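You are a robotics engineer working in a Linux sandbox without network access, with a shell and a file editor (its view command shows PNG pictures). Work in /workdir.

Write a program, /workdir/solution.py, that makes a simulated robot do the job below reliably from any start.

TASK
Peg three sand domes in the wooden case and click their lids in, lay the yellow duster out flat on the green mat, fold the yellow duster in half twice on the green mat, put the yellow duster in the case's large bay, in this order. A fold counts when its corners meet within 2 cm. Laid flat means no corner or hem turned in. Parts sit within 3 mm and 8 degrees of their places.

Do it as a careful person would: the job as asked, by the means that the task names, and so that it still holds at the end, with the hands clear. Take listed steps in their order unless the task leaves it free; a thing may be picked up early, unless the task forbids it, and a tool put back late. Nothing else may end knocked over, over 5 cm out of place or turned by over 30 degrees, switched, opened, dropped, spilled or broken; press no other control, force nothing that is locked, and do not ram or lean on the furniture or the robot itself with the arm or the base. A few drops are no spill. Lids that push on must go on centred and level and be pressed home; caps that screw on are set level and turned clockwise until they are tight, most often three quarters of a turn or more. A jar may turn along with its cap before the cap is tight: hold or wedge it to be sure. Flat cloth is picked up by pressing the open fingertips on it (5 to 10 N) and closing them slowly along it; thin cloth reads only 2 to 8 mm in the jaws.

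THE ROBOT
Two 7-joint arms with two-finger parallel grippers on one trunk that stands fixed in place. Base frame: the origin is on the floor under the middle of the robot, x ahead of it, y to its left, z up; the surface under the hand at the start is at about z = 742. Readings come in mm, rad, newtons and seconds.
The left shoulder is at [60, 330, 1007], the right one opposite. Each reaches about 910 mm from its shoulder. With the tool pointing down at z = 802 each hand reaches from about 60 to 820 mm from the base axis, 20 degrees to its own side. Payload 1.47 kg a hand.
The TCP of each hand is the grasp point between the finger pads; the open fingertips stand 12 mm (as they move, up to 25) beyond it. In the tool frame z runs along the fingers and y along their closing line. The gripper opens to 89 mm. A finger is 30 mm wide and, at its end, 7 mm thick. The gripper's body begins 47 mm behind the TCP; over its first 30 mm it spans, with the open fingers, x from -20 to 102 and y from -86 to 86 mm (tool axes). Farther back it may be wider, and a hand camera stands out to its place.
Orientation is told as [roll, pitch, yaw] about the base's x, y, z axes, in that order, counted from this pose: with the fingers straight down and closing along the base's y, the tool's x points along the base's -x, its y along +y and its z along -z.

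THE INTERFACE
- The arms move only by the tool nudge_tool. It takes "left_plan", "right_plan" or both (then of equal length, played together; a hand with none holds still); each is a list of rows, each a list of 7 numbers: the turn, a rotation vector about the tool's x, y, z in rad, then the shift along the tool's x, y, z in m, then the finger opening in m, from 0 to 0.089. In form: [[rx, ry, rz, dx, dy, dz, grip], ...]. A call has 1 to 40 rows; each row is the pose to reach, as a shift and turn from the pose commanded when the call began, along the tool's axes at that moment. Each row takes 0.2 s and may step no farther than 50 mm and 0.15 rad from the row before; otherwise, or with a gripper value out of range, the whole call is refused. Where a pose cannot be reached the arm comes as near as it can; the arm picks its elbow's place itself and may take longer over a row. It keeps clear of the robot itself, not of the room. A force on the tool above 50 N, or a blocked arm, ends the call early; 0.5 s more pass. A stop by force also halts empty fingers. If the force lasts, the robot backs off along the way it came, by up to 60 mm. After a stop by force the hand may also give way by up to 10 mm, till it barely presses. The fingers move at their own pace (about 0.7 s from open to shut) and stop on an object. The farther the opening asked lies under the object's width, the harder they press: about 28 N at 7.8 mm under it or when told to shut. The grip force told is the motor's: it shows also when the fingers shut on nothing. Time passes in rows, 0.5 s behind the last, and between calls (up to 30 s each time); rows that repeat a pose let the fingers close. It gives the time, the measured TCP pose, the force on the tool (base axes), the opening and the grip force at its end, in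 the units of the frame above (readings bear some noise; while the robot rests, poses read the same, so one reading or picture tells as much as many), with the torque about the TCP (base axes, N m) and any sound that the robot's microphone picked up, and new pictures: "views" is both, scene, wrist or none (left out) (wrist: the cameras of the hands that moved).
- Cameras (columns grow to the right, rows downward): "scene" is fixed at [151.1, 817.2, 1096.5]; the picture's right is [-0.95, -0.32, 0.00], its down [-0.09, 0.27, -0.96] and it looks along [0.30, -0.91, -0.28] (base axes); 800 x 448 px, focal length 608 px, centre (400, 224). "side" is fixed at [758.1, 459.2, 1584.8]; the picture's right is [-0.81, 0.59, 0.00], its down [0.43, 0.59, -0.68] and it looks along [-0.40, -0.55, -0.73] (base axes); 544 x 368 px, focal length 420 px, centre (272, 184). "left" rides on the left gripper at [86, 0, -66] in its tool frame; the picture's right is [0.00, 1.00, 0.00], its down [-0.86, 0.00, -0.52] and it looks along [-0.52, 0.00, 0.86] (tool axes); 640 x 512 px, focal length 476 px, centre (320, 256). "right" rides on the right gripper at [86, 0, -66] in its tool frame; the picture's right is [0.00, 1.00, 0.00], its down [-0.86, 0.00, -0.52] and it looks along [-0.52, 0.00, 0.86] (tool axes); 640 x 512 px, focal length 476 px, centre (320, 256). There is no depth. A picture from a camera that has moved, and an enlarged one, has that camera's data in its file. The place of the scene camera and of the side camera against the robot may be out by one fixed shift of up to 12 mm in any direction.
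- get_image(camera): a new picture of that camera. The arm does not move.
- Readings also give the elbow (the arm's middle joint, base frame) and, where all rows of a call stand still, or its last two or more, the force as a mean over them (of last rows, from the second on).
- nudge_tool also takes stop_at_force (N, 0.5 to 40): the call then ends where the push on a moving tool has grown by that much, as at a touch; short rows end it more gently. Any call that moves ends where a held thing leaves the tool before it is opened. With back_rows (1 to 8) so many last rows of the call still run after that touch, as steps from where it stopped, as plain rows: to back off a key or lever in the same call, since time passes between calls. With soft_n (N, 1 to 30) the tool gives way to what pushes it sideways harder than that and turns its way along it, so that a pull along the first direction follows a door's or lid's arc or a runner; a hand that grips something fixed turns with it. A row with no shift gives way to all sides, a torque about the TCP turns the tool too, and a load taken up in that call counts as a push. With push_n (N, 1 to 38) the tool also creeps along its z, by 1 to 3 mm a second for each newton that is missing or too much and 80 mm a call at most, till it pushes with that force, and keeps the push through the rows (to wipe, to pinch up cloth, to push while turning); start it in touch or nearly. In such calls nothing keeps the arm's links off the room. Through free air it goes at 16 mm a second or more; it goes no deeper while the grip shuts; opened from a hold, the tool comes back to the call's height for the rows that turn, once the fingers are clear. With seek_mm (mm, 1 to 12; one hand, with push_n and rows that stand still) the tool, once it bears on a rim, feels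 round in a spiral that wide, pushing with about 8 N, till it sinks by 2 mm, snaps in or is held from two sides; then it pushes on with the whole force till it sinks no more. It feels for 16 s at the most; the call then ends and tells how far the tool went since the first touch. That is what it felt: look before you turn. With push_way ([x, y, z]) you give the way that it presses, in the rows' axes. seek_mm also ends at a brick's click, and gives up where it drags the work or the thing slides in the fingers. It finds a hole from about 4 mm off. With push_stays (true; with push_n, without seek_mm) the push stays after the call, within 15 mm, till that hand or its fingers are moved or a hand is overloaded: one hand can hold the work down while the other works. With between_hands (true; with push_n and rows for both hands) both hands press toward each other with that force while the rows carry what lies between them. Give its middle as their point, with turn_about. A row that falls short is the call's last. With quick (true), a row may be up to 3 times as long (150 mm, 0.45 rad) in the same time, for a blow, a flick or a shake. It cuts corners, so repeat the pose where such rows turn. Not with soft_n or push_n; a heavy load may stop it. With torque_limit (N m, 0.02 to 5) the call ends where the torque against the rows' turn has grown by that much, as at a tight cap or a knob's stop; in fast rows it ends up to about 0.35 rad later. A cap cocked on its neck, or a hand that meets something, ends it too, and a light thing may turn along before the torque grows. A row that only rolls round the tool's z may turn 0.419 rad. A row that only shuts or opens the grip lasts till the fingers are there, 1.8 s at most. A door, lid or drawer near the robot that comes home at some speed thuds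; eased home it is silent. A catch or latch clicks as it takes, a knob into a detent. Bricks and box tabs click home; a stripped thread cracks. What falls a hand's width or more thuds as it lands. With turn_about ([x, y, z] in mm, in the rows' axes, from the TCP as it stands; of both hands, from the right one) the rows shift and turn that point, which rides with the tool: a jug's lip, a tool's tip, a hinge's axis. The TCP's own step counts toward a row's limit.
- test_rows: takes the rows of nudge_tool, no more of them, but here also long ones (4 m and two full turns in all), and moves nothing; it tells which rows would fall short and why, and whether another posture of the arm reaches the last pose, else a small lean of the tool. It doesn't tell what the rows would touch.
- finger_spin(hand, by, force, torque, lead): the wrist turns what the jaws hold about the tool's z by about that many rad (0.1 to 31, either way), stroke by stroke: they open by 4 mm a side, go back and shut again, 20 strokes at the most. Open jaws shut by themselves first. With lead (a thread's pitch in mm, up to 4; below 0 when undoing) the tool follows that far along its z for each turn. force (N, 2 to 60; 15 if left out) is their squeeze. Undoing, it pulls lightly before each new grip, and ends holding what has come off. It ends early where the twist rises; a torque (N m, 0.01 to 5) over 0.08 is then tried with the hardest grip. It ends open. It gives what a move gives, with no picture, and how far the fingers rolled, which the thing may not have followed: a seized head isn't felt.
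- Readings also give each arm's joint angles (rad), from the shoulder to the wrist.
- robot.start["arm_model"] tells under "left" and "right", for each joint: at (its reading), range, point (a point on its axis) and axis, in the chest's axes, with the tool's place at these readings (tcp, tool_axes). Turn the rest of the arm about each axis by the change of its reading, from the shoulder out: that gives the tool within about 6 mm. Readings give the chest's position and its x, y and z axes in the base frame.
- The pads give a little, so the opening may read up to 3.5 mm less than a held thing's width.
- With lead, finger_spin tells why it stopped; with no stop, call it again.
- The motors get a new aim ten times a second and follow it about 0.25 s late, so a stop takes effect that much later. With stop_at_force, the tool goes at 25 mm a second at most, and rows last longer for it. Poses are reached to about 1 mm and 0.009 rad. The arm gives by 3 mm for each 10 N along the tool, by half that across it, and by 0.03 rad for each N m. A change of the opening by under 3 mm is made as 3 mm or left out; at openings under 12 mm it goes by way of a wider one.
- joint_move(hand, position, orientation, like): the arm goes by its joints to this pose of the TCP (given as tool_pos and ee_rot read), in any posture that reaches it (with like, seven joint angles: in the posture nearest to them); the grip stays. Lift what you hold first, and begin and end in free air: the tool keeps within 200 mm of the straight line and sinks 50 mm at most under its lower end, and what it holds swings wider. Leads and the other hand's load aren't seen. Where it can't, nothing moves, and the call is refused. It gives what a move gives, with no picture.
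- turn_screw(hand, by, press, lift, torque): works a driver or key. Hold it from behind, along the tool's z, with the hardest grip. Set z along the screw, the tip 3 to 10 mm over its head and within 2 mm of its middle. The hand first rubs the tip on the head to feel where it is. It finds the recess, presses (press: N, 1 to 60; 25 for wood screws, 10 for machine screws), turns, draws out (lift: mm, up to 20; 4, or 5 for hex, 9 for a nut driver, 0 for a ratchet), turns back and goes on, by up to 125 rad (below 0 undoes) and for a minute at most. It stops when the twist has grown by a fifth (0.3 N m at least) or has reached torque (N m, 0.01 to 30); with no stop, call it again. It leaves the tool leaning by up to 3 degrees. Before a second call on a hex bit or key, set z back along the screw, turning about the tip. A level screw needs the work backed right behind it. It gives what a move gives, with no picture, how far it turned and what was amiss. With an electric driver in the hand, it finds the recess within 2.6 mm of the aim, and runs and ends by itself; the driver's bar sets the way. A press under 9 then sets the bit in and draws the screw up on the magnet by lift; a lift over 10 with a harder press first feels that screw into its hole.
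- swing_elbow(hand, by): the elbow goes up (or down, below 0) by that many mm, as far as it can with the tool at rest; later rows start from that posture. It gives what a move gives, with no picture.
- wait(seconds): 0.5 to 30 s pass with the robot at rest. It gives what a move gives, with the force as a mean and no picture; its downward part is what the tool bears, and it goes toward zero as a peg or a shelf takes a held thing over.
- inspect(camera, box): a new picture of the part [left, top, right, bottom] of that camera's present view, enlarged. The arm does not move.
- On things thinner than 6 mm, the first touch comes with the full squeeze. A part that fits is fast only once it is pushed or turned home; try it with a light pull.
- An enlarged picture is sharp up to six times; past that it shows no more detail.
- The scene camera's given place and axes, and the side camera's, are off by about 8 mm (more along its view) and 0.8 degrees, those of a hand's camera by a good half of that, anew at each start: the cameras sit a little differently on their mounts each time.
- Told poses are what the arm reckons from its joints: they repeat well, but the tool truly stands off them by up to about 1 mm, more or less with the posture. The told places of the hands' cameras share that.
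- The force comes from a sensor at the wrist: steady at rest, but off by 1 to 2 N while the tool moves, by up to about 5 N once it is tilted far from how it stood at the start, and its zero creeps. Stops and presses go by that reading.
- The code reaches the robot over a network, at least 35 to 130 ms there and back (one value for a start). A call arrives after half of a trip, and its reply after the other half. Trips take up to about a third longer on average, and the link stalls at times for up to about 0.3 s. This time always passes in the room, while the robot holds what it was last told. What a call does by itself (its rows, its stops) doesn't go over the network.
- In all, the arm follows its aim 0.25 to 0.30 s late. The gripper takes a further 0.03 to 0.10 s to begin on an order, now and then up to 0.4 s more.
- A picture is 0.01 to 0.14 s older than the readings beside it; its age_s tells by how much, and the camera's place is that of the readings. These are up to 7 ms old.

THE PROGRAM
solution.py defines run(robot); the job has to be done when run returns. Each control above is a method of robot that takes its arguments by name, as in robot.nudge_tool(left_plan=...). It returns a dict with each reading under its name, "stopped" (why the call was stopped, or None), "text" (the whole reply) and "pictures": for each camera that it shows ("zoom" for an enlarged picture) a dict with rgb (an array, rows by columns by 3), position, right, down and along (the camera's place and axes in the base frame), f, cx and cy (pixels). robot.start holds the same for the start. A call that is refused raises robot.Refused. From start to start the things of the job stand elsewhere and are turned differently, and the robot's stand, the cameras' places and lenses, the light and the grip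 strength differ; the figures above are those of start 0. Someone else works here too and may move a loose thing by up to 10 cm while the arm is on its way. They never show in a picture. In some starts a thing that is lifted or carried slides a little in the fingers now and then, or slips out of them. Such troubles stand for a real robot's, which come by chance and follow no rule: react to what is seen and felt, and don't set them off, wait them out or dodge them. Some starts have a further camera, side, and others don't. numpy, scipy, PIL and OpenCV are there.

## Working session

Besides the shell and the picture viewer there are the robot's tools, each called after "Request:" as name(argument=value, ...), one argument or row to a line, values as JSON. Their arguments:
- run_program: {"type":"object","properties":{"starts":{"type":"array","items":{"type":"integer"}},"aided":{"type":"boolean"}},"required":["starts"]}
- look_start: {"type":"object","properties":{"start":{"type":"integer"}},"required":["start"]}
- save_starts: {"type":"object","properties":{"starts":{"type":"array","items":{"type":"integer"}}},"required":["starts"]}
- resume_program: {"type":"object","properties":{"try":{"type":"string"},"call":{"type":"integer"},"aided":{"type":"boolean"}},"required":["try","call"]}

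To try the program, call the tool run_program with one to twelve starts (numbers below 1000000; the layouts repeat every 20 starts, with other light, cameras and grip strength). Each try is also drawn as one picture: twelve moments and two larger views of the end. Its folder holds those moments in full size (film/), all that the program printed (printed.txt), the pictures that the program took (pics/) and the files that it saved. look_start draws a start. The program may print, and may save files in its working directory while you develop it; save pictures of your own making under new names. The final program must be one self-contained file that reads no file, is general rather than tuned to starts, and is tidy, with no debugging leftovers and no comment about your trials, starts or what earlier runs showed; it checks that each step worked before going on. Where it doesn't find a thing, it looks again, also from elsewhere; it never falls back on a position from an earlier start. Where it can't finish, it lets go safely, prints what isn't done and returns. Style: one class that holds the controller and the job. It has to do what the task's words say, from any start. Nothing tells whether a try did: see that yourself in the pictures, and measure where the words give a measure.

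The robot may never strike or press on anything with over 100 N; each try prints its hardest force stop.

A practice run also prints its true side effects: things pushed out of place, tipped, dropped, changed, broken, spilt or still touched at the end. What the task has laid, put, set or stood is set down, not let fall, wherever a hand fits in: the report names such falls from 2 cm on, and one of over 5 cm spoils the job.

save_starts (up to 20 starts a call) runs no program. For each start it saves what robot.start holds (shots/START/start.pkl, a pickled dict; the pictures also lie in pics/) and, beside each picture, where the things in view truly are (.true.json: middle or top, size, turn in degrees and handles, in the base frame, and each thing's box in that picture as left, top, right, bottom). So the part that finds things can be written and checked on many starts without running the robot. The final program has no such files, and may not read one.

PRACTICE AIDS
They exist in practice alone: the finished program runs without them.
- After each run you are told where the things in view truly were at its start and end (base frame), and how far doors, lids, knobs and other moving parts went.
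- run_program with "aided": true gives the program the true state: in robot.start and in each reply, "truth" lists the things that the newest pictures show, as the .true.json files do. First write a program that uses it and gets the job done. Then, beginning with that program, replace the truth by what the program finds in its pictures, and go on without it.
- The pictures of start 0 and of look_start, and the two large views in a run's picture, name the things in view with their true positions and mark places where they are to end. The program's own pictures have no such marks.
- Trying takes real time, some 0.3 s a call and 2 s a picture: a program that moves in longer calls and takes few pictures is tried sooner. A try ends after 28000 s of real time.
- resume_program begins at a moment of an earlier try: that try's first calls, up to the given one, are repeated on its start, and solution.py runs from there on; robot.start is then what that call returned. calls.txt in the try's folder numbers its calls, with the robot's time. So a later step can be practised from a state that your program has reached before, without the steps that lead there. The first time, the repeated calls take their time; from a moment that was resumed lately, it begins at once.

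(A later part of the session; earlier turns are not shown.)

```bash
cd /workdir && wc -l src/*.py && cat src/e_fold.py
```

```text
   144 src/a_head.py
    26 src/a_solid.py
     3 src/b_job.py
   280 src/b_motion.py
   116 src/c_fit.py
   133 src/c_vision.py
   192 src/d_0survey.py
   331 src/d_1parts.py
   461 src/e_cloth.py
   310 src/e_fold.py
    22 src/x_cloth.py
    88 src/x_flip.py
    26 src/x_fold.py
     9 src/x_full.py
    52 src/x_grip.py
    18 src/x_parts.py
    47 src/x_pinch.py
    13 src/x_run.py
     8 src/x_scoop.py
     7 src/x_stroke.py
    42 src/x_survey.py
    31 src/x_touch.py
     2 src/y_state.py
    87 src/z_debug.py
  2448 total

    # ------------------------------------------------------------------ the duster: folding and stowing

    @staticmethod
    def corner_of(outline, guess, onward, outward, within=(55, 55)):
        """The corner of an outline near guess that points these two ways; None if it has none there."""
        points = (outline - guess) @ np.stack([onward, outward], 1)
        points = points[(abs(points) < within).all(1)]
        if len(points) < 15:
            return None
        back = points[points.sum(1).argmax()] - points
        edges = [points[(back[:, 1 - k] > 2) & (back[:, 1 - k] < 32) & (back[:, k] < 9), k] for k in (0, 1)]
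        return guess + np.percentile(edges[0], 80) * onward + np.percentile(edges[1], 80) * outward if min(map(len, edges)) > 3 else None

    def outline_seen(self, hand, name=None):
        """Where a hand's camera sees the duster border on the mat, taking it to lie flat."""
        pic = self.picture(hand, name)
        mask = self.duster_mask(pic)
        if mask is None:
            return np.zeros((0, 2))
        red, _, _ = self.tints(pic)
        beside_mat = cv2.dilate(((red < 0.15) & (mask == 0)).astype(np.uint8), np.ones((9, 9), np.uint8))
        pixels = np.concatenate(cv2.findContours(mask, cv2.RETR_EXTERNAL, cv2.CHAIN_APPROX_NONE)[0])[:, 0]
        pixels = pixels[(pixels > 1).all(1) & (pixels < np.array(mask.shape[::-1]) - 2).all(1) & (beside_mat[pixels[:, 1], pixels[:, 0]] > 0)]
        return on_plane(pic, pixels, TABLE + 2)[:, :2]

    def hem_of(self, square, way):
        """The side of the duster that faces this way, with each hand's corner of it."""
        k = int(np.argmax((square.corners + np.roll(square.corners, -1, 0)) @ way))
        ends = np.roll(square.corners, -k, 0)[:2]
        inward = perp(unit(ends[1] - ends[0]))
        hem = SimpleNamespace(inward=inward, across=perp(inward) * np.sign(perp(inward) @ [-1, 1]),
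                              length=square.sides[1 - k % 2::2].mean(), corners={})
        for h, end in zip(HANDS, sorted(ends, key=lambda end: -end @ hem.across)):
            corner = self.corner_of(square.line, end, -inward, SIGN[h] * hem.across)
            hem.corners[h] = end if corner is None else corner
        hem.breadth = norm(hem.corners['left'] - hem.corners['right'])
        return hem

    def pose_at(self, hand, point, attitude, opening=0):
        """The pose, or array of poses, with the holding end of the fingertips at point, and no part of them lower."""
        axes, end = axes_of(attitude), self.end[hand]
        rise = PAD / 2 * (abs(axes[..., 2, :1]) + end * axes[..., 2, :1]) + (opening / 2 + 7) * abs(axes[..., 2, 1:2])
        return SimpleNamespace(place=point - axes @ [end * PAD / 2, 0, tip_length(opening)] + UP * rise, attitude=attitude)

    def facing(self, hand, place, way, bias=0.0):
        """The yaw that turns the fingertips' holding ends this way, or the nearest that the wrist allows."""
        easy = self.easy_yaw(hand, place)
        return easy + np.clip(bias + wrap(bearing(-self.end[hand] * way) - easy - bias), -2.75, 2.75)

    def astride(self, hand, corner, into, depth, opening, bias):
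        """The most upright pose with a fingertip on either side of a corner, their holding ends lowest."""
        yaw = self.facing(hand, corner, into, bias)
        attitudes = np.c_[np.full(13, yaw), np.outer(np.linspace(0.08, 0.68, 13), self.end[hand] * heading(yaw))]
        places = self.pose_at(hand, at(corner + into * depth, TABLE), attitudes, opening).place
        lack = self.misfit(hand, places, attitudes)
        k = np.argmin(lack + np.arange(13))
        self.log('astride', hand, np.round(attitudes[k], 2), round(lack[k]))  #dbg
        if lack[k] > 12:
            raise Trouble('a corner is out of reach')
        return SimpleNamespace(place=places[k], attitude=attitudes[k])

    def leanings(self, hand, points, yaw, lean, level=False):
        """The attitudes nearest to a lean in which a hand passes through points, their costs, and the arm at
        each point. Level, both fingertips stay at one height."""
        leans = np.outer(np.arange(-16, 17) * 0.05, heading(yaw)) if level else LEANS[::2]
        attitudes = np.c_[np.full(len(leans), yaw), leans]
        poses = self.pose_at(hand, np.tile(points, (len(attitudes), 1)), np.repeat(attitudes, len(points), 0))
        lack = self.misfit(hand, poses.place, poses.attitude).reshape(len(attitudes), -1).max(1)
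        cost = ((leans - lean) ** 2).sum(1) + lack / 15 + 3 * (lack > 15)
        best = np.argsort(cost)[:150]
        return attitudes[best], cost[best], [self.arm(hand, poses.place[best * len(points) + k], attitudes[best]).balls for k in range(len(points))]

    def stance(self, points, yaws, lean=0.0, level=False):
        """The poses in which both hands pass through their points, leaning apart as nearly so much as they can,
        clear of each other and the room."""
        across = unit((points['left'][-1] - points['right'][-1])[:2])
        (left, left_cost, left_arms), (right, right_cost, right_arms) = (
            self.leanings(h, points[h], yaws[h], -SIGN[h] * across * lean, level) for h in HANDS)
        gap = np.min([(cdist(a.reshape(-1, 3), b.reshape(-1, 3)).reshape(len(a), len(RADII), len(b), -1) - RADII[:, None, None] - RADII).min((1, 3))
                      for a, b in zip(left_arms, right_arms)], 0)
        cost = left_cost[:, None] + right_cost + np.maximum(18 - gap, 0) / 20 + 3 * (gap < 0)
        i, k = np.unravel_index(cost.argmin(), cost.shape)
        self.log('stance cost %.2f gap %.0f' % (cost[i, k], gap[i, k]), np.round([left[i], right[k]], 2).tolist())  #dbg
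        if cost[i, k] > 3:
            raise Trouble('the duster is out of reach')
        return {h: [self.pose_at(h, point, attitude) for point in points[h]] for h, attitude in zip(HANDS, (left[i], right[k]))}

    @staticmethod
    def abreast(corners, inward, inset, stations):
        """Both hands' points, inset from two corners, at stations given as (how far inward, how high)."""
        across = unit(corners['left'] - corners['right'])
        return {h: np.array([at(corners[h] - SIGN[h] * across * inset + inward * u, z) for u, z in stations]) for h in HANDS}

    def carry_cloth(self, ways, **options):
        self.play({h: [(pose.place, pose.attitude, None) for pose in way] for h, way in ways.items()}, **options)
        if not all(self.holds(h) for h in ways):
            raise Trouble('the duster slipped')

    def first_fold(self, square):
        """Hangs the duster by its left hem, lays its lower half out to the right and brings that hem back over it,
        aiming at the corners that the hands see there."""
        hem, held, inset, self.end = self.hem_of(square, np.array([0, 1.0])), 16, 50, dict.fromkeys(HANDS, 0)
        spots = {h: self.spot(hem.corners[h] + hem.inward * held - SIGN[h] * hem.across * 30, bearing(hem.inward),
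                              -SIGN[h] * hem.across, neat=True) for h in HANDS}
        inward, across = np.array([0, -1.0]), np.array([-1.0, 0])
        origin = np.array([self.near_x + 35, self.left_y - 45])
        start = {'left': origin, 'right': origin - across * hem.breadth}
        half, hang = hem.length / 2, TABLE + hem.length - 60

        def stance(corners, inward, stations, level=False, inset=inset):
            yaws = {h: self.easy_yaw(h, corners[h]) + wrap(bearing(inward) - self.easy_yaw(h, corners[h])) for h in HANDS}
            return self.stance(self.abreast(corners, inward, inset, stations), yaws, level=level)

        taking = stance(hem.corners, hem.inward, [(held, TABLE)], True, 30)
        legs = [stance(start, inward, stations) for stations in (
            [(-10, hang - 120), (-75, hang + 12)], [(-75, hang + 2), (20, hang - 16), (80, hang - 32)],
            [(145, hang - 75), (half + 30, TABLE + half - 50), (half - 30, TABLE + 0.58 * half)], [(held + 60, TABLE + 48)])]
        if self.mode['film']: self.true_corners('before')  #dbg
        self.pinch(spots, {h: [self.pose_at(h, at(spots[h].xy, TABLE), taking[h][0].attitude, spots[h].opening)]
                           + [leg[h][-1] for leg in legs] for h in HANDS}, tries=1)
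        for attempt in range(3):
            for leg, hold in zip(legs, (3, 0, 0, 1)):
                self.carry_cloth(leg, step=30, hold=hold)
            goal = {h: self.corner_of(self.outline_seen(h, 'corner'), start[h] + inward * 30, -inward, SIGN[h] * across, (90, 30)) for h in HANDS}
            self.log('corners', np.round(origin), round(hem.breadth), goal)  #dbg
            self.true_corners('look')  #dbg
            if all(corner is not None for corner in goal.values()):
                line = goal['left'] - goal['right']
                if abs(norm(line) - hem.breadth) < 14 and abs(line @ inward) < 25 and (goal['left'] - origin) @ inward < 60:
                    break
            self.log('RELAY')  #dbg
        else:
            raise Trouble('the lower corners do not lie out')
        inward, inset = perp(unit(line)), inset + (norm(line) - hem.breadth) / 2
        self.carry_cloth(stance(goal, inward, [(held + 4, TABLE + 24), (held, TABLE + 18)], True, inset), step=14, hold=1)
        self.say('end', HANDS)  #dbg
        self.true_corners('end')  #dbg
        self.release(spots)

    def take_corners(self, hem, grips, legs, turn=0.0):
        """Squeezes all layers of a hem's corners up between the fingers, one hand after the other, standing so that
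        they can follow these legs and turn outward by so much."""
        self.travel({'right': self.rest_pose('right')}, 860)
        for h in HANDS:
            corner, into = hem.corners[h], unit(hem.inward - SIGN[h] * hem.across)
            for depth, opening in grips:
                pose = self.astride(h, corner, into, depth, opening, -SIGN[h] * turn / 2)
                if h == 'right':
                    self.make_way(pose)
                self.hover({h: opening}, {h: [pose] + [leg[h][-1] for leg in legs]}, 35)
                seen = self.corner_of(self.outline_seen(h, 'astride'), corner, -hem.inward, SIGN[h] * hem.across, (40, 40))
                self.log('corner', h, depth, opening, np.round(corner), None if seen is None else np.round(seen))  #dbg
                if seen is not None:
                    pose.place, corner = pose.place + at(seen - corner, 0), seen
                self.gather({h: pose}, {h: opening}, {h: at(into, 0) * 0.35})
                self.true_corners('pinched'); self.zoom(h, self.fingertip(h), 50, 'pinched')  #dbg
                if self.holds(h):
                    break
            else:
                raise Trouble('a corner was missed')

    def make_way(self, pose):
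        """Leans the left hand about its fingertips until the right one has room at this pose."""
        tip, away = self.fingertip('left'), unit(self.fingertip('left') - pose.place)[:2]
        for lean in np.arange(0, 0.8, 0.1):
            leant = self.best_pose('left', tip, self.attitude['left'][0], -away * lean, flat=False)
            if self.arms_gap(leant, pose) > 30:
                break
        self.log('way', round(lean, 1), round(self.arms_gap(leant, pose)))  #dbg
        self.carry_cloth({'left': [leant]})

    def set_free(self, hem, stroke):
        """Opens the hands, draws them outward over the corners by stroke, and lifts them."""
        self.say('end', HANDS)  #dbg
        self.true_corners('end')  #dbg
        if self.mode['film']: [self.zoom(h, self.fingertip(h), 60, 'end') for h in HANDS]  #dbg
        self.play({h: [(self.place[h] + UP * 13 * abs(axes_of(self.attitude[h])[2, 1]), None, 26)] for h in HANDS}, hold=3)
        if self.mode['film']: self.true_corners('open')  #dbg
        ways = {h: [self.place[h] + at((SIGN[h] * hem.across - 0.25 * hem.inward) * stroke, z) for z in (0, 45)] for h in HANDS}
        for k, step in enumerate((12, 25)):
            self.play({h: [(*self.free_pose(h, ways[h][k], self.attitude[h]), None)] for h in HANDS}, step=step)
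        self.true_corners('freed')  #dbg

    def smooth(self, hem, side, floor, hand='right'):
        """Strokes the loose corners on this side of a hem outward with the shut fingertips, and pats them down."""
        corner, into = hem.corners[side], unit(hem.inward - SIGN[side] * hem.across)
        other = HANDS[hand == 'left']
        self.end, easy = {hand: 0}, self.easy_yaw(hand, corner)
        points = np.array([at(corner + into * u, floor + z) for u, z in ((80, 28), (55, 13), (35, 8), (12, 7))])
        attitude = self.leanings(hand, points, easy + wrap(bearing(perp(into)) - easy, np.pi), 0.0)[0][0]
        way = [self.pose_at(hand, point, attitude) for point in points]
        self.travel({other: self.rest_pose(other)}, 860)
        self.hover({hand: 0}, {hand: way}, 30)
        self.play({hand: [(pose.place, pose.attitude, None) for pose in way]}, step=14)
        self.say('stroked', [hand])  #dbg
        if self.mode['film']: self.true_corners('stroked'); self.zoom(hand, self.fingertip(hand), 60, 'stroked')  #dbg
        self.shift([hand], 0, push_n=3, hold=4)
        self.say('patted', [hand])  #dbg
        self.lift([hand], 60)
        self.true_corners('smoothed'); self.zoom(hand, at(corner, floor), 60, 'smoothed')  #dbg

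    def second_fold(self, square):
        """Lifts the near end over onto the far one, aiming at the corners that the hands see there. The hands lean
        apart and turn outward by half a turn, so that the corners point onward again."""
        hem, far = (self.hem_of(square, np.array([way, 0.0])) for way in (-1, 1))
        held, self.end = 22, {'left': -1, 'right': 1}
        half, arm = hem.length / 2, hem.length / 2 - held
        route = [(-half - 0.8 * arm, 0.45 * arm, 31, 0.2, 0.45), (-half - 0.35 * arm, 0.8 * arm, 33, 0.45, 0.7),
                 (-half + 0.15 * arm, 0.85 * arm, 38, 0.7, 0.9), (-half + 0.6 * arm, 0.62 * arm, 38, 1, 0.9),
                 (-held - 8, 42, 38, 1, 0.9), (-held, 16, 38, 1, 0.9)]

        def stance(u, height, inset, turned, lean):
            points = self.abreast(far.corners, hem.inward, inset, [(u, TABLE + height)])
            yaws = {h: self.facing(h, points[h][0], heading(bearing(hem.inward) + SIGN[h] * np.pi * (turned - 0.25)),
                                   SIGN[h] * np.pi * (turned - 0.5)) for h in HANDS}
            return self.stance(points, yaws, lean)

        legs = [stance(*station) for station in route]
        self.take_corners(hem, ((20, 66), (24, 74), (28, 82)), legs, np.pi)
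        self.carry_cloth({h: [leg[h][0] for leg in legs[:4]] for h in HANDS}, step=25, hold=1)
        for h in HANDS:
            seen = self.corner_of(self.outline_seen(h, 'corner'), far.corners[h], -far.inward, SIGN[h] * far.across, (40, 35))
            self.log('far', h, np.round(far.corners[h]), seen)  #dbg
            far.corners[h] = far.corners[h] if seen is None else seen
        for station in route[4:]:
            self.carry_cloth(stance(*station), step=14, hold=1)
        self.set_free(far, 45)
        self.smooth(far, 'left', TABLE)

    def slide(self, square, goal):
        """Presses the open fingertips on the folded duster and slides its middle to goal."""
        self.end, easy = {'right': 0}, self.easy_yaw('right', square.centre)
        way = unit(goal - square.centre)
        points = np.array([at(xy + way * 20, TABLE) for xy in (square.centre, goal)])
        attitude = self.leanings('right', points, easy + wrap(bearing(way) - easy, np.pi), 0.0, True)[0][0]
        start, end = (self.pose_at('right', point, attitude, 70) for point in points)
        self.hover({'right': 70}, {'right': [start, end]}, 50)
        self.play({'right': [(start.place + UP * 12, start.attitude, None)]}, step=20)
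        self.shift(['right'], 0, push_n=4, hold=4)
        self.say('press', ['right'])  #dbg
        self.shift(['right'], end.place - start.place, step=14, hold=1, push_n=4)
        self.say('slid', ['right'])  #dbg
        self.lift(['right'], 50)

    def stow(self, square):
        """Hangs the folded duster by its loose corners and lays it in the bay from the divider on."""
        hem, held, inset = self.hem_of(square, np.array([1.0, 0])), 28, 44
        self.end = dict.fromkeys(HANDS, -1)
        bay = SimpleNamespace(inward=-heading(self.case[2]), across=perp(heading(self.case[2])), corners={
            h: placed([BAY_OFFSET + hem.length / 2 + 4, SIGN[h] * hem.breadth / 2], self.case) for h in HANDS})
        hang = CASE_FLOOR + hem.length - held

        def stance(side, stations):
            points = self.abreast(side.corners, side.inward, inset, stations)
            return self.stance(points, {h: self.facing(h, points[h][-1], side.inward - SIGN[h] * side.across) for h in HANDS}, 0.4)

        legs = [stance(hem, [(held + 10, TABLE + 55)]), stance(hem, [(held + 45, hang - 20), (held + 75, hang + 50)]),
                stance(bay, [(hem.length - 15, hang + 50)]), stance(bay, [(hem.length - 10, hang + 5), (hem.length - 45, hang - 25)]),
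                stance(bay, [(held + 45, hang - 65), (held + 10, CASE_FLOOR + 36), (held, CASE_FLOOR + 16)])]
        self.true_corners('before')  #dbg
        self.take_corners(hem, ((26, 76), (30, 84), (36, 88)), legs)
        for leg, step in zip(legs, (20, 25, 25, 15, 15)):
            self.carry_cloth(leg, step=step, hold=1)
            self.say('leg', HANDS)  #dbg
            if self.mode['film']: self.true_corners('leg'); self.peek(self.fingertip('right') - UP * 60, 150, 'leg')  #dbg
        self.set_free(bay, 20)
        self.smooth(bay, 'left', CASE_FLOOR, 'left')

    def folded(self, shape, size, name):
        """The outline of the folded duster, if it has this size (along x, along y); layers that do not meet would
        make it larger."""
        square = shape and self.square_of(shape)
        if square is None:
            raise Trouble('the duster is not folded square')
        along_x = int(abs(unit(square.corners[1] - square.corners[0])[0]) < 0.7)
        over = np.array([square.sides[along_x::2], square.sides[1 - along_x::2]]) - np.array(size)[:, None]
        self.log('FOLDED', name, np.round(size), 'over', np.round(over).tolist(), 'wavy', round(square.wavy), 'blunt', np.round(square.blunt).tolist(), 'skew', round(square.skew)); self.gaps(name)  #dbg
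        if over.max() > 30 or over.min() < -35 or square.wavy > 25:
            raise Trouble("the duster's corners do not meet")
        return square

    def duster_in_bay(self, size):
        middle = placed([BAY_OFFSET, 0], self.case)
        self.travel({'left': (*self.view_pose('left', at(middle, TABLE), 400, -1.5 * np.pi), 89), 'right': self.rest_pose('right')}, 860)
        pic = self.picture('left', 'bay')
        self.case = self.refine_box(pic, CASE_HALF, CASE_TOP, self.case)
        square = self.folded(self.duster_shape(pic, CASE_FLOOR + 6), size, 'bay')
        self.log('in bay', np.round(abs(local(square.line, self.case) - [BAY_OFFSET, 0]).max(0)))  #dbg
        if abs(local(square.line, self.case) - [BAY_OFFSET, 0]).max() > BAY_HALF + 3:
            raise Trouble('the duster hangs over the rim of the bay')

    def put_duster_away(self):
        """Lays the duster flat, folds it twice and stows it; where a step goes wrong, it begins anew."""
        for _ in range(self.mode['attempts']):
            try:
                square = self.flatten()
                self.log('FLAT')  #dbg
                size = DUSTER[::1 if self.hem_of(square, np.array([0, 1.0])).breadth < SIDE else -1]
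                self.first_fold(square)
                self.second_fold(self.folded(self.find_duster('fold1'), size / [1, 2], 'fold1'))
                self.slide(self.folded(self.find_duster('fold2'), size / 2, 'fold2'), np.array([self.near_x + 90, self.left_y - 85]))
                self.look_over()
                self.stow(self.folded(self.find_duster('slid'), size / 2, 'slid'))
                self.duster_in_bay(size / 2)
                return True
            except Trouble as trouble:
                self.log('TROUBLE!', trouble)  #dbg
                self.let_go()
        return False
```

```bash
cd /workdir && for s in 48 50 51 55 58 59; do echo "=== $s"; grep -E "ROUND|DO |TROUBLE|FLAT|MISS|FOLDED|GAPS|RELAY|STOPPED|^ *[0-9.]+ corners|short" runs/043_start$s/log.txt | sed -e 's/\.0//g' -e "s/'//g" | cut -c1-170; done
```

```text
=== 48
  35.9 ROUND after 301 area 27655 (sides, [192, 137, 183, 178], wavy, 15, blunt, [4, 1, 14, 14], skew, 73)
  35.9 DO one
  48.7 MISS [right] {right: array(0.9)}
  81.8 ROUND after inf area 43198 None
  81.8 DO ends
  95.4 MISS [left] {left: array(0.), right: array(7.5)}
 123.7 ROUND after 155 area 50212 (sides, [425, 232, 115, 231], wavy, 20, blunt, [6, 1, 0, 4], skew, 11)
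 123.7 DO hem+1
 155.1 ROUND after 74 area 80428 (sides, [306, 267, 311, 260], wavy, 27, blunt, [7, 3, 4, 10], skew, 46)
 155.1 DO hem-1
 192.1 ROUND after 67 area 94588 (sides, [338, 302, 309, 313], wavy, 47, blunt, [69, 6, 8, 4], skew, 5)
 192.1 DO hem+1
 221.2 ROUND after 29 area 100205 (sides, [332, 311, 328, 306], wavy, 23, blunt, [31, 6, 5, 4], skew, 15)
 221.2 DO hem-1
 254.6 ROUND after 37 area 97801 (sides, [312, 335, 310, 310], wavy, 30, blunt, [7, 39, 7, 1], skew, 11)
 265.2 DO 1
 268 ROUND after 21 area 103523 (sides, [331, 312, 337, 314], wavy, 17, blunt, [1, 3, 23, 5], skew, 9)
 287.1 DO stroke
 291.4 ROUND after 31 area 92665 (sides, [305, 298, 327, 300], wavy, 20, blunt, [3, 1, 31, 1], skew, 57)
 291.4 DO hem-1 over
 320.8 ROUND after 60 area 85179 (sides, [302, 278, 337, 255], wavy, 17, blunt, [7, 19, 6, 4], skew, 15)
 341 DO stroke
 344.5 ROUND after 37 area 96076 (sides, [319, 293, 327, 317], wavy, 31, blunt, [9, 39, 4, 4], skew, 19)
 363.6 DO again
 367.1 ROUND after 41 area 101671 (sides, [330, 312, 331, 313], wavy, 30, blunt, [1, 43, 3, 2], skew, 1)
 378.2 DO 1
 381.8 ROUND after 40 area 102588 (sides, [330, 312, 338, 313], wavy, 30, blunt, [1, 42, 2, 3], skew, 1)
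 381.8 DO hem+1
 393.3 MISS [left] {left: array(1.5), right: array(2.4)}
 429.4 ROUND after 12 area 102712 (sides, [313, 326, 312, 336], wavy, 12, blunt, [10, 2, 7, 5], skew, 10)
 429.4 DO hem-1
 459.9 ROUND after 4 area 103470 (sides, [335, 316, 329, 308], wavy, 3, blunt, [4, 5, 4, 4], skew, 14)
 459.9 FLAT
 483.2 corners [409. -66.] 308 {left: array([422.30769523, -94.19385711]), right: array([ 734.80894624, -113.52931769])}
 495.4 FOLDED fold1 [312. 165.] over [[3, 5], [3, -1]] wavy 9 blunt [7, 11, 4, 2] skew 4
 495.4 GAPS fold1 [[-118, 4, 3], [126, -8, 4], [154, -6, 2], [-162, 10, 7]] near [46, 27, 27, 46] max 316
 518.2 STOPPED stopped in row 6 (right hand): the force on the tool passed its limit at 50 N (the readings are from after the stop); the commanded pose is now the measure
 518.2 TROUBLE! stopped in row 6 (right hand): the force on the tool passed its limit at 50 N (the readings are from after the stop); the commanded pose is now the measur
=== 50
  42.8 ROUND after 308 area 25887 (sides, [221, 87, 188, 180], wavy, 29, blunt, [8, 11, 8, 7], skew, 82)
  42.8 DO one
  77.1 ROUND after 221 area 34869 (sides, [319, 168, 265, 98], wavy, 28, blunt, [24, 33, 27, 15], skew, 40)
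  77.1 DO ends
 125.9 ROUND after inf area 49112 None
 125.9 DO hem+1
 159.4 ROUND after 51 area 89222 (sides, [312, 277, 320, 282], wavy, 25, blunt, [1, 3, 14, 11], skew, 0)
 159.4 DO hem-1
 193.5 ROUND after 30 area 92776 (sides, [334, 280, 300, 323], wavy, 30, blunt, [6, 5, 12, 15], skew, 64)
 204.8 DO 1
 207.7 ROUND after 9 area 101832 (sides, [296, 338, 314, 332], wavy, 4, blunt, [3, 5, 5, 5], skew, 17)
 226.8 DO stroke
 230.6 ROUND after 10 area 100661 (sides, [297, 333, 314, 328], wavy, 5, blunt, [5, 1, 4, 6], skew, 13)
 241 DO -1
 245.1 ROUND after 4 area 105033 (sides, [312, 332, 316, 337], wavy, 4, blunt, [2, 3, 2, 3], skew, 1)
 245.1 FLAT
 269.3 corners [406. -73.] 316 {left: array([ 394.79444869, -1120904014]), right: array([ 703.42786204, -109.42440024])}
 282.1 FOLDED fold1 [312. 165.] over [[7, 6], [1, -1]] wavy 4 blunt [0, 3, 1, 6] skew 2
 282.1 GAPS fold1 [[148, 2, 11], [-154, -4, 3], [-154, 2, 1], [160, 0, 1]] near [16, 5, 5, 16] max 314
 349.2 FOLDED fold2 [156. 165.] over [[-2, 3], [6, 11]] wavy 7 blunt [4, 4, 3, 8] skew 1
 349.2 GAPS fold2 [[0, -3, 5], [-3, 6, 14], [-3, 1, 15], [7, -5, 1]] near [8, 5, 5, 8] max 20
 370.4 FOLDED slid [156. 165.] over [[0, 5], [9, 12]] wavy 9 blunt [4, 3, 2, 11] skew 1
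 370.4 GAPS slid [[0, -3, 6], [-3, 6, 16], [-4, 2, 16], [8, -5, 1]] near [10, 4, 4, 10] max 22
 429.2 FOLDED bay [156. 165.] over [[-5, 1], [-12, 11]] wavy 5 blunt [6, 1, 4, 4] skew 10
 429.2 GAPS bay [[8, -3, 10], [4, 4, 11], [-1, 6, 14], [-12, -7, 7]] near [8, 6, 6, 18] max 21
=== 51
  35.1 ROUND after 312 area 21536 (sides, [271, 136, 112, 149], wavy, 11, blunt, [23, 25, 9, 10], skew, 13)
  35.1 DO one
  64.5 ROUND after 249 area 23476 (sides, [307, 105, 277, 106], wavy, 16, blunt, [27, 5, 22, 5], skew, 119)
  64.5 DO ends
 100.2 ROUND after 162 area 49643 (sides, [246, 111, 238, 371], wavy, 22, blunt, [13, 11, 4, 9], skew, 38)
 100.2 DO hem+1
 130 ROUND after 43 area 90335 (sides, [270, 337, 292, 306], wavy, 26, blunt, [3, 15, 11, 1], skew, 29)
 130 DO hem-1
 162.1 ROUND after 33 area 92653 (sides, [324, 288, 331, 282], wavy, 12, blunt, [13, 16, 6, 9], skew, 15)
 172.3 DO 1
 175.1 ROUND after 35 area 93236 (sides, [328, 287, 330, 278], wavy, 16, blunt, [1, 10, 5, 5], skew, 9)
 197.1 DO stroke
 202.8 ROUND after 35 area 93128 (sides, [327, 285, 330, 280], wavy, 17, blunt, [1, 10, 5, 4], skew, 6)
 202.8 DO hem-1 over
 229.8 short right 6.4 01 []
 236 ROUND after 48 area 87335 (sides, [257, 334, 279, 325], wavy, 17, blunt, [7, 24, 4, 23], skew, 10)
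 256.6 DO stroke
 260.3 ROUND after 38 area 90847 (sides, [277, 327, 284, 328], wavy, 19, blunt, [1, 17, 4, 28], skew, 1)
 279.6 DO again
 283 ROUND after 19 area 103246 (sides, [311, 331, 317, 331], wavy, 15, blunt, [4, 21, 2, 3], skew, 19)
 300.6 DO again
 303.4 ROUND after 18 area 103252 (sides, [312, 329, 319, 329], wavy, 14, blunt, [4, 20, 2, 4], skew, 20)
 312.7 DO 1
 316.1 ROUND after 19 area 102764 (sides, [312, 333, 315, 327], wavy, 15, blunt, [7, 21, 2, 3], skew, 18)
 330.1 DO -1
 333 ROUND after 16 area 104295 (sides, [314, 327, 315, 336], wavy, 13, blunt, [1, 18, 1, 2], skew, 10)
 333 DO hem-1
 367.3 ROUND after 23 area 96461 (sides, [316, 311, 329, 289], wavy, 16, blunt, [3, 0, 23, 1], skew, 1)
 379.9 DO 1
 383.3 ROUND after 22 area 102398 (sides, [331, 319, 328, 306], wavy, 16, blunt, [6, 2, 24, 2], skew, 9)
 405.2 DO stroke
 411 ROUND after 26 area 95372 (sides, [318, 305, 321, 296], wavy, 14, blunt, [3, 3, 22, 0], skew, 58)
 411 DO hem-1
=== 55
  35.9 ROUND after inf area 23103 None
  35.9 DO one
  63.3 ROUND after 184 area 34104 (sides, [369, 61, 324, 171], wavy, 21, blunt, [40, 4, 14, 15], skew, 103)
  63.3 DO ends
 103 ROUND after 176 area 52453 (sides, [242, 100, 272, 452], wavy, 24, blunt, [30, 10, 11, 21], skew, 37)
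 103 DO hem+1
 144.9 ROUND after 49 area 87326 (sides, [310, 332, 214, 338], wavy, 23, blunt, [10, 17, 1, 2], skew, 25)
 144.9 DO hem-1
 178.3 ROUND after 21 area 100053 (sides, [316, 336, 289, 330], wavy, 17, blunt, [23, 3, 7, 6], skew, 20)
 191.6 DO 1
 194.6 ROUND after 11 area 104166 (sides, [331, 315, 337, 310], wavy, 10, blunt, [3, 13, 2, 2], skew, 4)
 218.1 DO stroke
 224.4 ROUND after 12 area 102749 (sides, [308, 338, 310, 327], wavy, 10, blunt, [14, 1, 2, 2], skew, 13)
 239.8 DO -1
 245.6 ROUND after 16 area 102984 (sides, [312, 331, 310, 333], wavy, 13, blunt, [18, 1, 1, 3], skew, 12)
 245.6 DO hem+1
 257 short left 6.9 01 []
 276 ROUND after 20 area 97039 (sides, [294, 335, 300, 323], wavy, 13, blunt, [10, 4, 2, 14], skew, 16)
 276 DO hem-1 over
 309.3 ROUND after 50 area 88122 (sides, [284, 317, 293, 299], wavy, 17, blunt, [7, 2, 12, 23], skew, 0)
 330.3 DO stroke
 334.8 ROUND after 39 area 92224 (sides, [275, 317, 319, 302], wavy, 22, blunt, [2, 2, 11, 2], skew, 25)
 353.2 DO again
 356.7 ROUND after 22 area 96691 (sides, [296, 313, 329, 309], wavy, 10, blunt, [2, 1, 10, 6], skew, 20)
 366.4 DO 1
 369.4 ROUND after 6 area 103727 (sides, [331, 313, 334, 311], wavy, 6, blunt, [2, 1, 6, 5], skew, 2)
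 369.4 FLAT
 382.6 MISS [left] {left: array(0.8), right: array(2.4)}
 386.8 TROUBLE! a pinch missed
=== 58
  35.3 ROUND after 294 area 24576 (sides, [117, 205, 196, 185], wavy, 22, blunt, [4, 1, 48, 10], skew, 130)
  35.3 DO one
  48.1 short right 6.4 009 []
  62.6 ROUND after 200 area 38685 (sides, [327, 126, 299, 139], wavy, 21, blunt, [22, 2, 23, 20], skew, 68)
  62.6 DO ends
 104.9 ROUND after inf area 56951 None
 104.9 DO hem+1
 139.7 ROUND after 16 area 98496 (sides, [330, 293, 328, 313], wavy, 14, blunt, [11, 7, 18, 8], skew, 13)
 139.7 DO hem-1
 172.5 ROUND after 10 area 100114 (sides, [325, 312, 332, 303], wavy, 10, blunt, [9, 7, 11, 5], skew, 15)
 184.3 DO 1
 187.4 ROUND after 4 area 105250 (sides, [336, 318, 333, 312], wavy, 4, blunt, [4, 3, 5, 3], skew, 7)
 198.2 DO nearer
 202.3 ROUND after 3 area 105999 (sides, [337, 313, 335, 317], wavy, 3, blunt, [2, 2, 4, 2], skew, 4)
 202.3 FLAT
 227.5 corners [432. -15.] 337 {left: array([444.62283438, -38.67418912]), right: array([781.43949996, -59.74774014])}
 238.8 FOLDED fold1 [330. 156.] over [[7, 9], [1, 1]] wavy 2 blunt [2, 3, 2, 3] skew 1
 238.8 GAPS fold1 [[168, -12, 1], [168, -13, 9], [-167, 14, 3], [-169, 12, 1]] near [8, 8, 3, 3] max 338
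 279.2 short left 7 021 []
 279.2 short right 7 012 []
 284.8 short left 16.6 036 []
 284.8 short right 13.7 022 []
 302.7 FOLDED fold2 [165. 156.] over [[-0, 4], [14, 3]] wavy 10 blunt [6, 6, 6, 3] skew 2
 302.7 GAPS fold2 [[4, -4, 1], [2, -5, 4], [-6, 10, 14], [0, -2, 18]] near [3, 3, 14, 14] max 21
 325.7 FOLDED slid [165. 156.] over [[2, 4], [15, 4]] wavy 6 blunt [5, 5, 9, 2] skew 3
 325.7 GAPS slid [[4, -5, 1], [4, -5, 4], [-6, 10, 14], [-2, -1, 18]] near [3, 3, 12, 12] max 22
 385 FOLDED bay [165. 156.] over [[-8, 5], [5, 24]] wavy 10 blunt [1, 2, 6, 4] skew 11
 385 GAPS bay [[-12, 1, 7], [6, -21, 7], [6, -2, 9], [0, 22, 17]] near [17, 19, 17, 26] max 44
=== 59
  46.4 ROUND after 319 area 20227 (sides, [269, 117, 124, 145], wavy, 20, blunt, [12, 39, 4, 7], skew, 1)
  46.4 DO one
  78 ROUND after 232 area 31454 (sides, [290, 73, 325, 140], wavy, 11, blunt, [4, 10, 7, 12], skew, 17)
  78 DO ends
 108.5 ROUND after 109 area 66588 (sides, [164, 294, 272, 343], wavy, 34, blunt, [1, 28, 7, 16], skew, 20)
 108.5 DO hem-1
 142 ROUND after 72 area 79444 (sides, [287, 317, 212, 332], wavy, 15, blunt, [12, 8, 2, 16], skew, 3)
 142 DO hem+1
 173.2 ROUND after 16 area 101448 (sides, [334, 304, 333, 315], wavy, 13, blunt, [18, 5, 16, 6], skew, 19)
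 173.2 DO hem-1
 203 ROUND after 28 area 99934 (sides, [329, 312, 330, 311], wavy, 22, blunt, [30, 5, 21, 5], skew, 20)
 213.6 DO 1
 216.3 ROUND after 19 area 103400 (sides, [333, 315, 337, 309], wavy, 14, blunt, [21, 5, 6, 5], skew, 10)
 226.3 short left 6.7 019 []
 227.5 short right 9.8 018 []
 229.6 short left 7.2 02 []
 229.6 short right 7.8 014 []
 235 DO stroke
 238.7 ROUND after 35 area 91977 (sides, [316, 300, 322, 285], wavy, 6, blunt, [5, 1, 9, 0], skew, 73)
 238.7 DO hem-1 over
 261.4 short left 6 009 []
 272.9 ROUND after 70 area 81431 (sides, [247, 336, 262, 306], wavy, 9, blunt, [2, 6, 12, 1], skew, 3)
 272.9 DO hem+1
 303.1 ROUND after 16 area 101994 (sides, [309, 333, 312, 330], wavy, 12, blunt, [18, 5, 11, 7], skew, 5)
 303.1 DO hem-1
 344.7 ROUND after 22 area 99452 (sides, [322, 332, 279, 336], wavy, 11, blunt, [15, 8, 8, 3], skew, 4)
 354.3 DO 1
 357.2 ROUND after 6 area 104070 (sides, [315, 337, 308, 333], wavy, 6, blunt, [6, 2, 8, 6], skew, 9)
 357.2 FLAT
 381 corners [ 365. -162.] 309 {left: array([ 377.52546888, -185.13738762]), right: array([ 689.59444116, -204.29718457])}
 392.9 FOLDED fold1 [312. 165.] over [[5, 3], [1, 2]] wavy 4 blunt [5, 3, 1, 5] skew 2
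 392.9 GAPS fold1 [[-140, -1, 3], [144, -10, 12], [154, -6, 2], [-158, 16, 11]] near [25, 14, 14, 25] max 312
 418.3 STOPPED stopped in row 5 (right hand): the force on the tool passed its limit at 50 N (the readings are from after the stop); the commanded pose is now the measure
 418.3 TROUBLE! stopped in row 5 (right hand): the force on the tool passed its limit at 50 N (the readings are from after the stop); the commanded pose is now the measur
```

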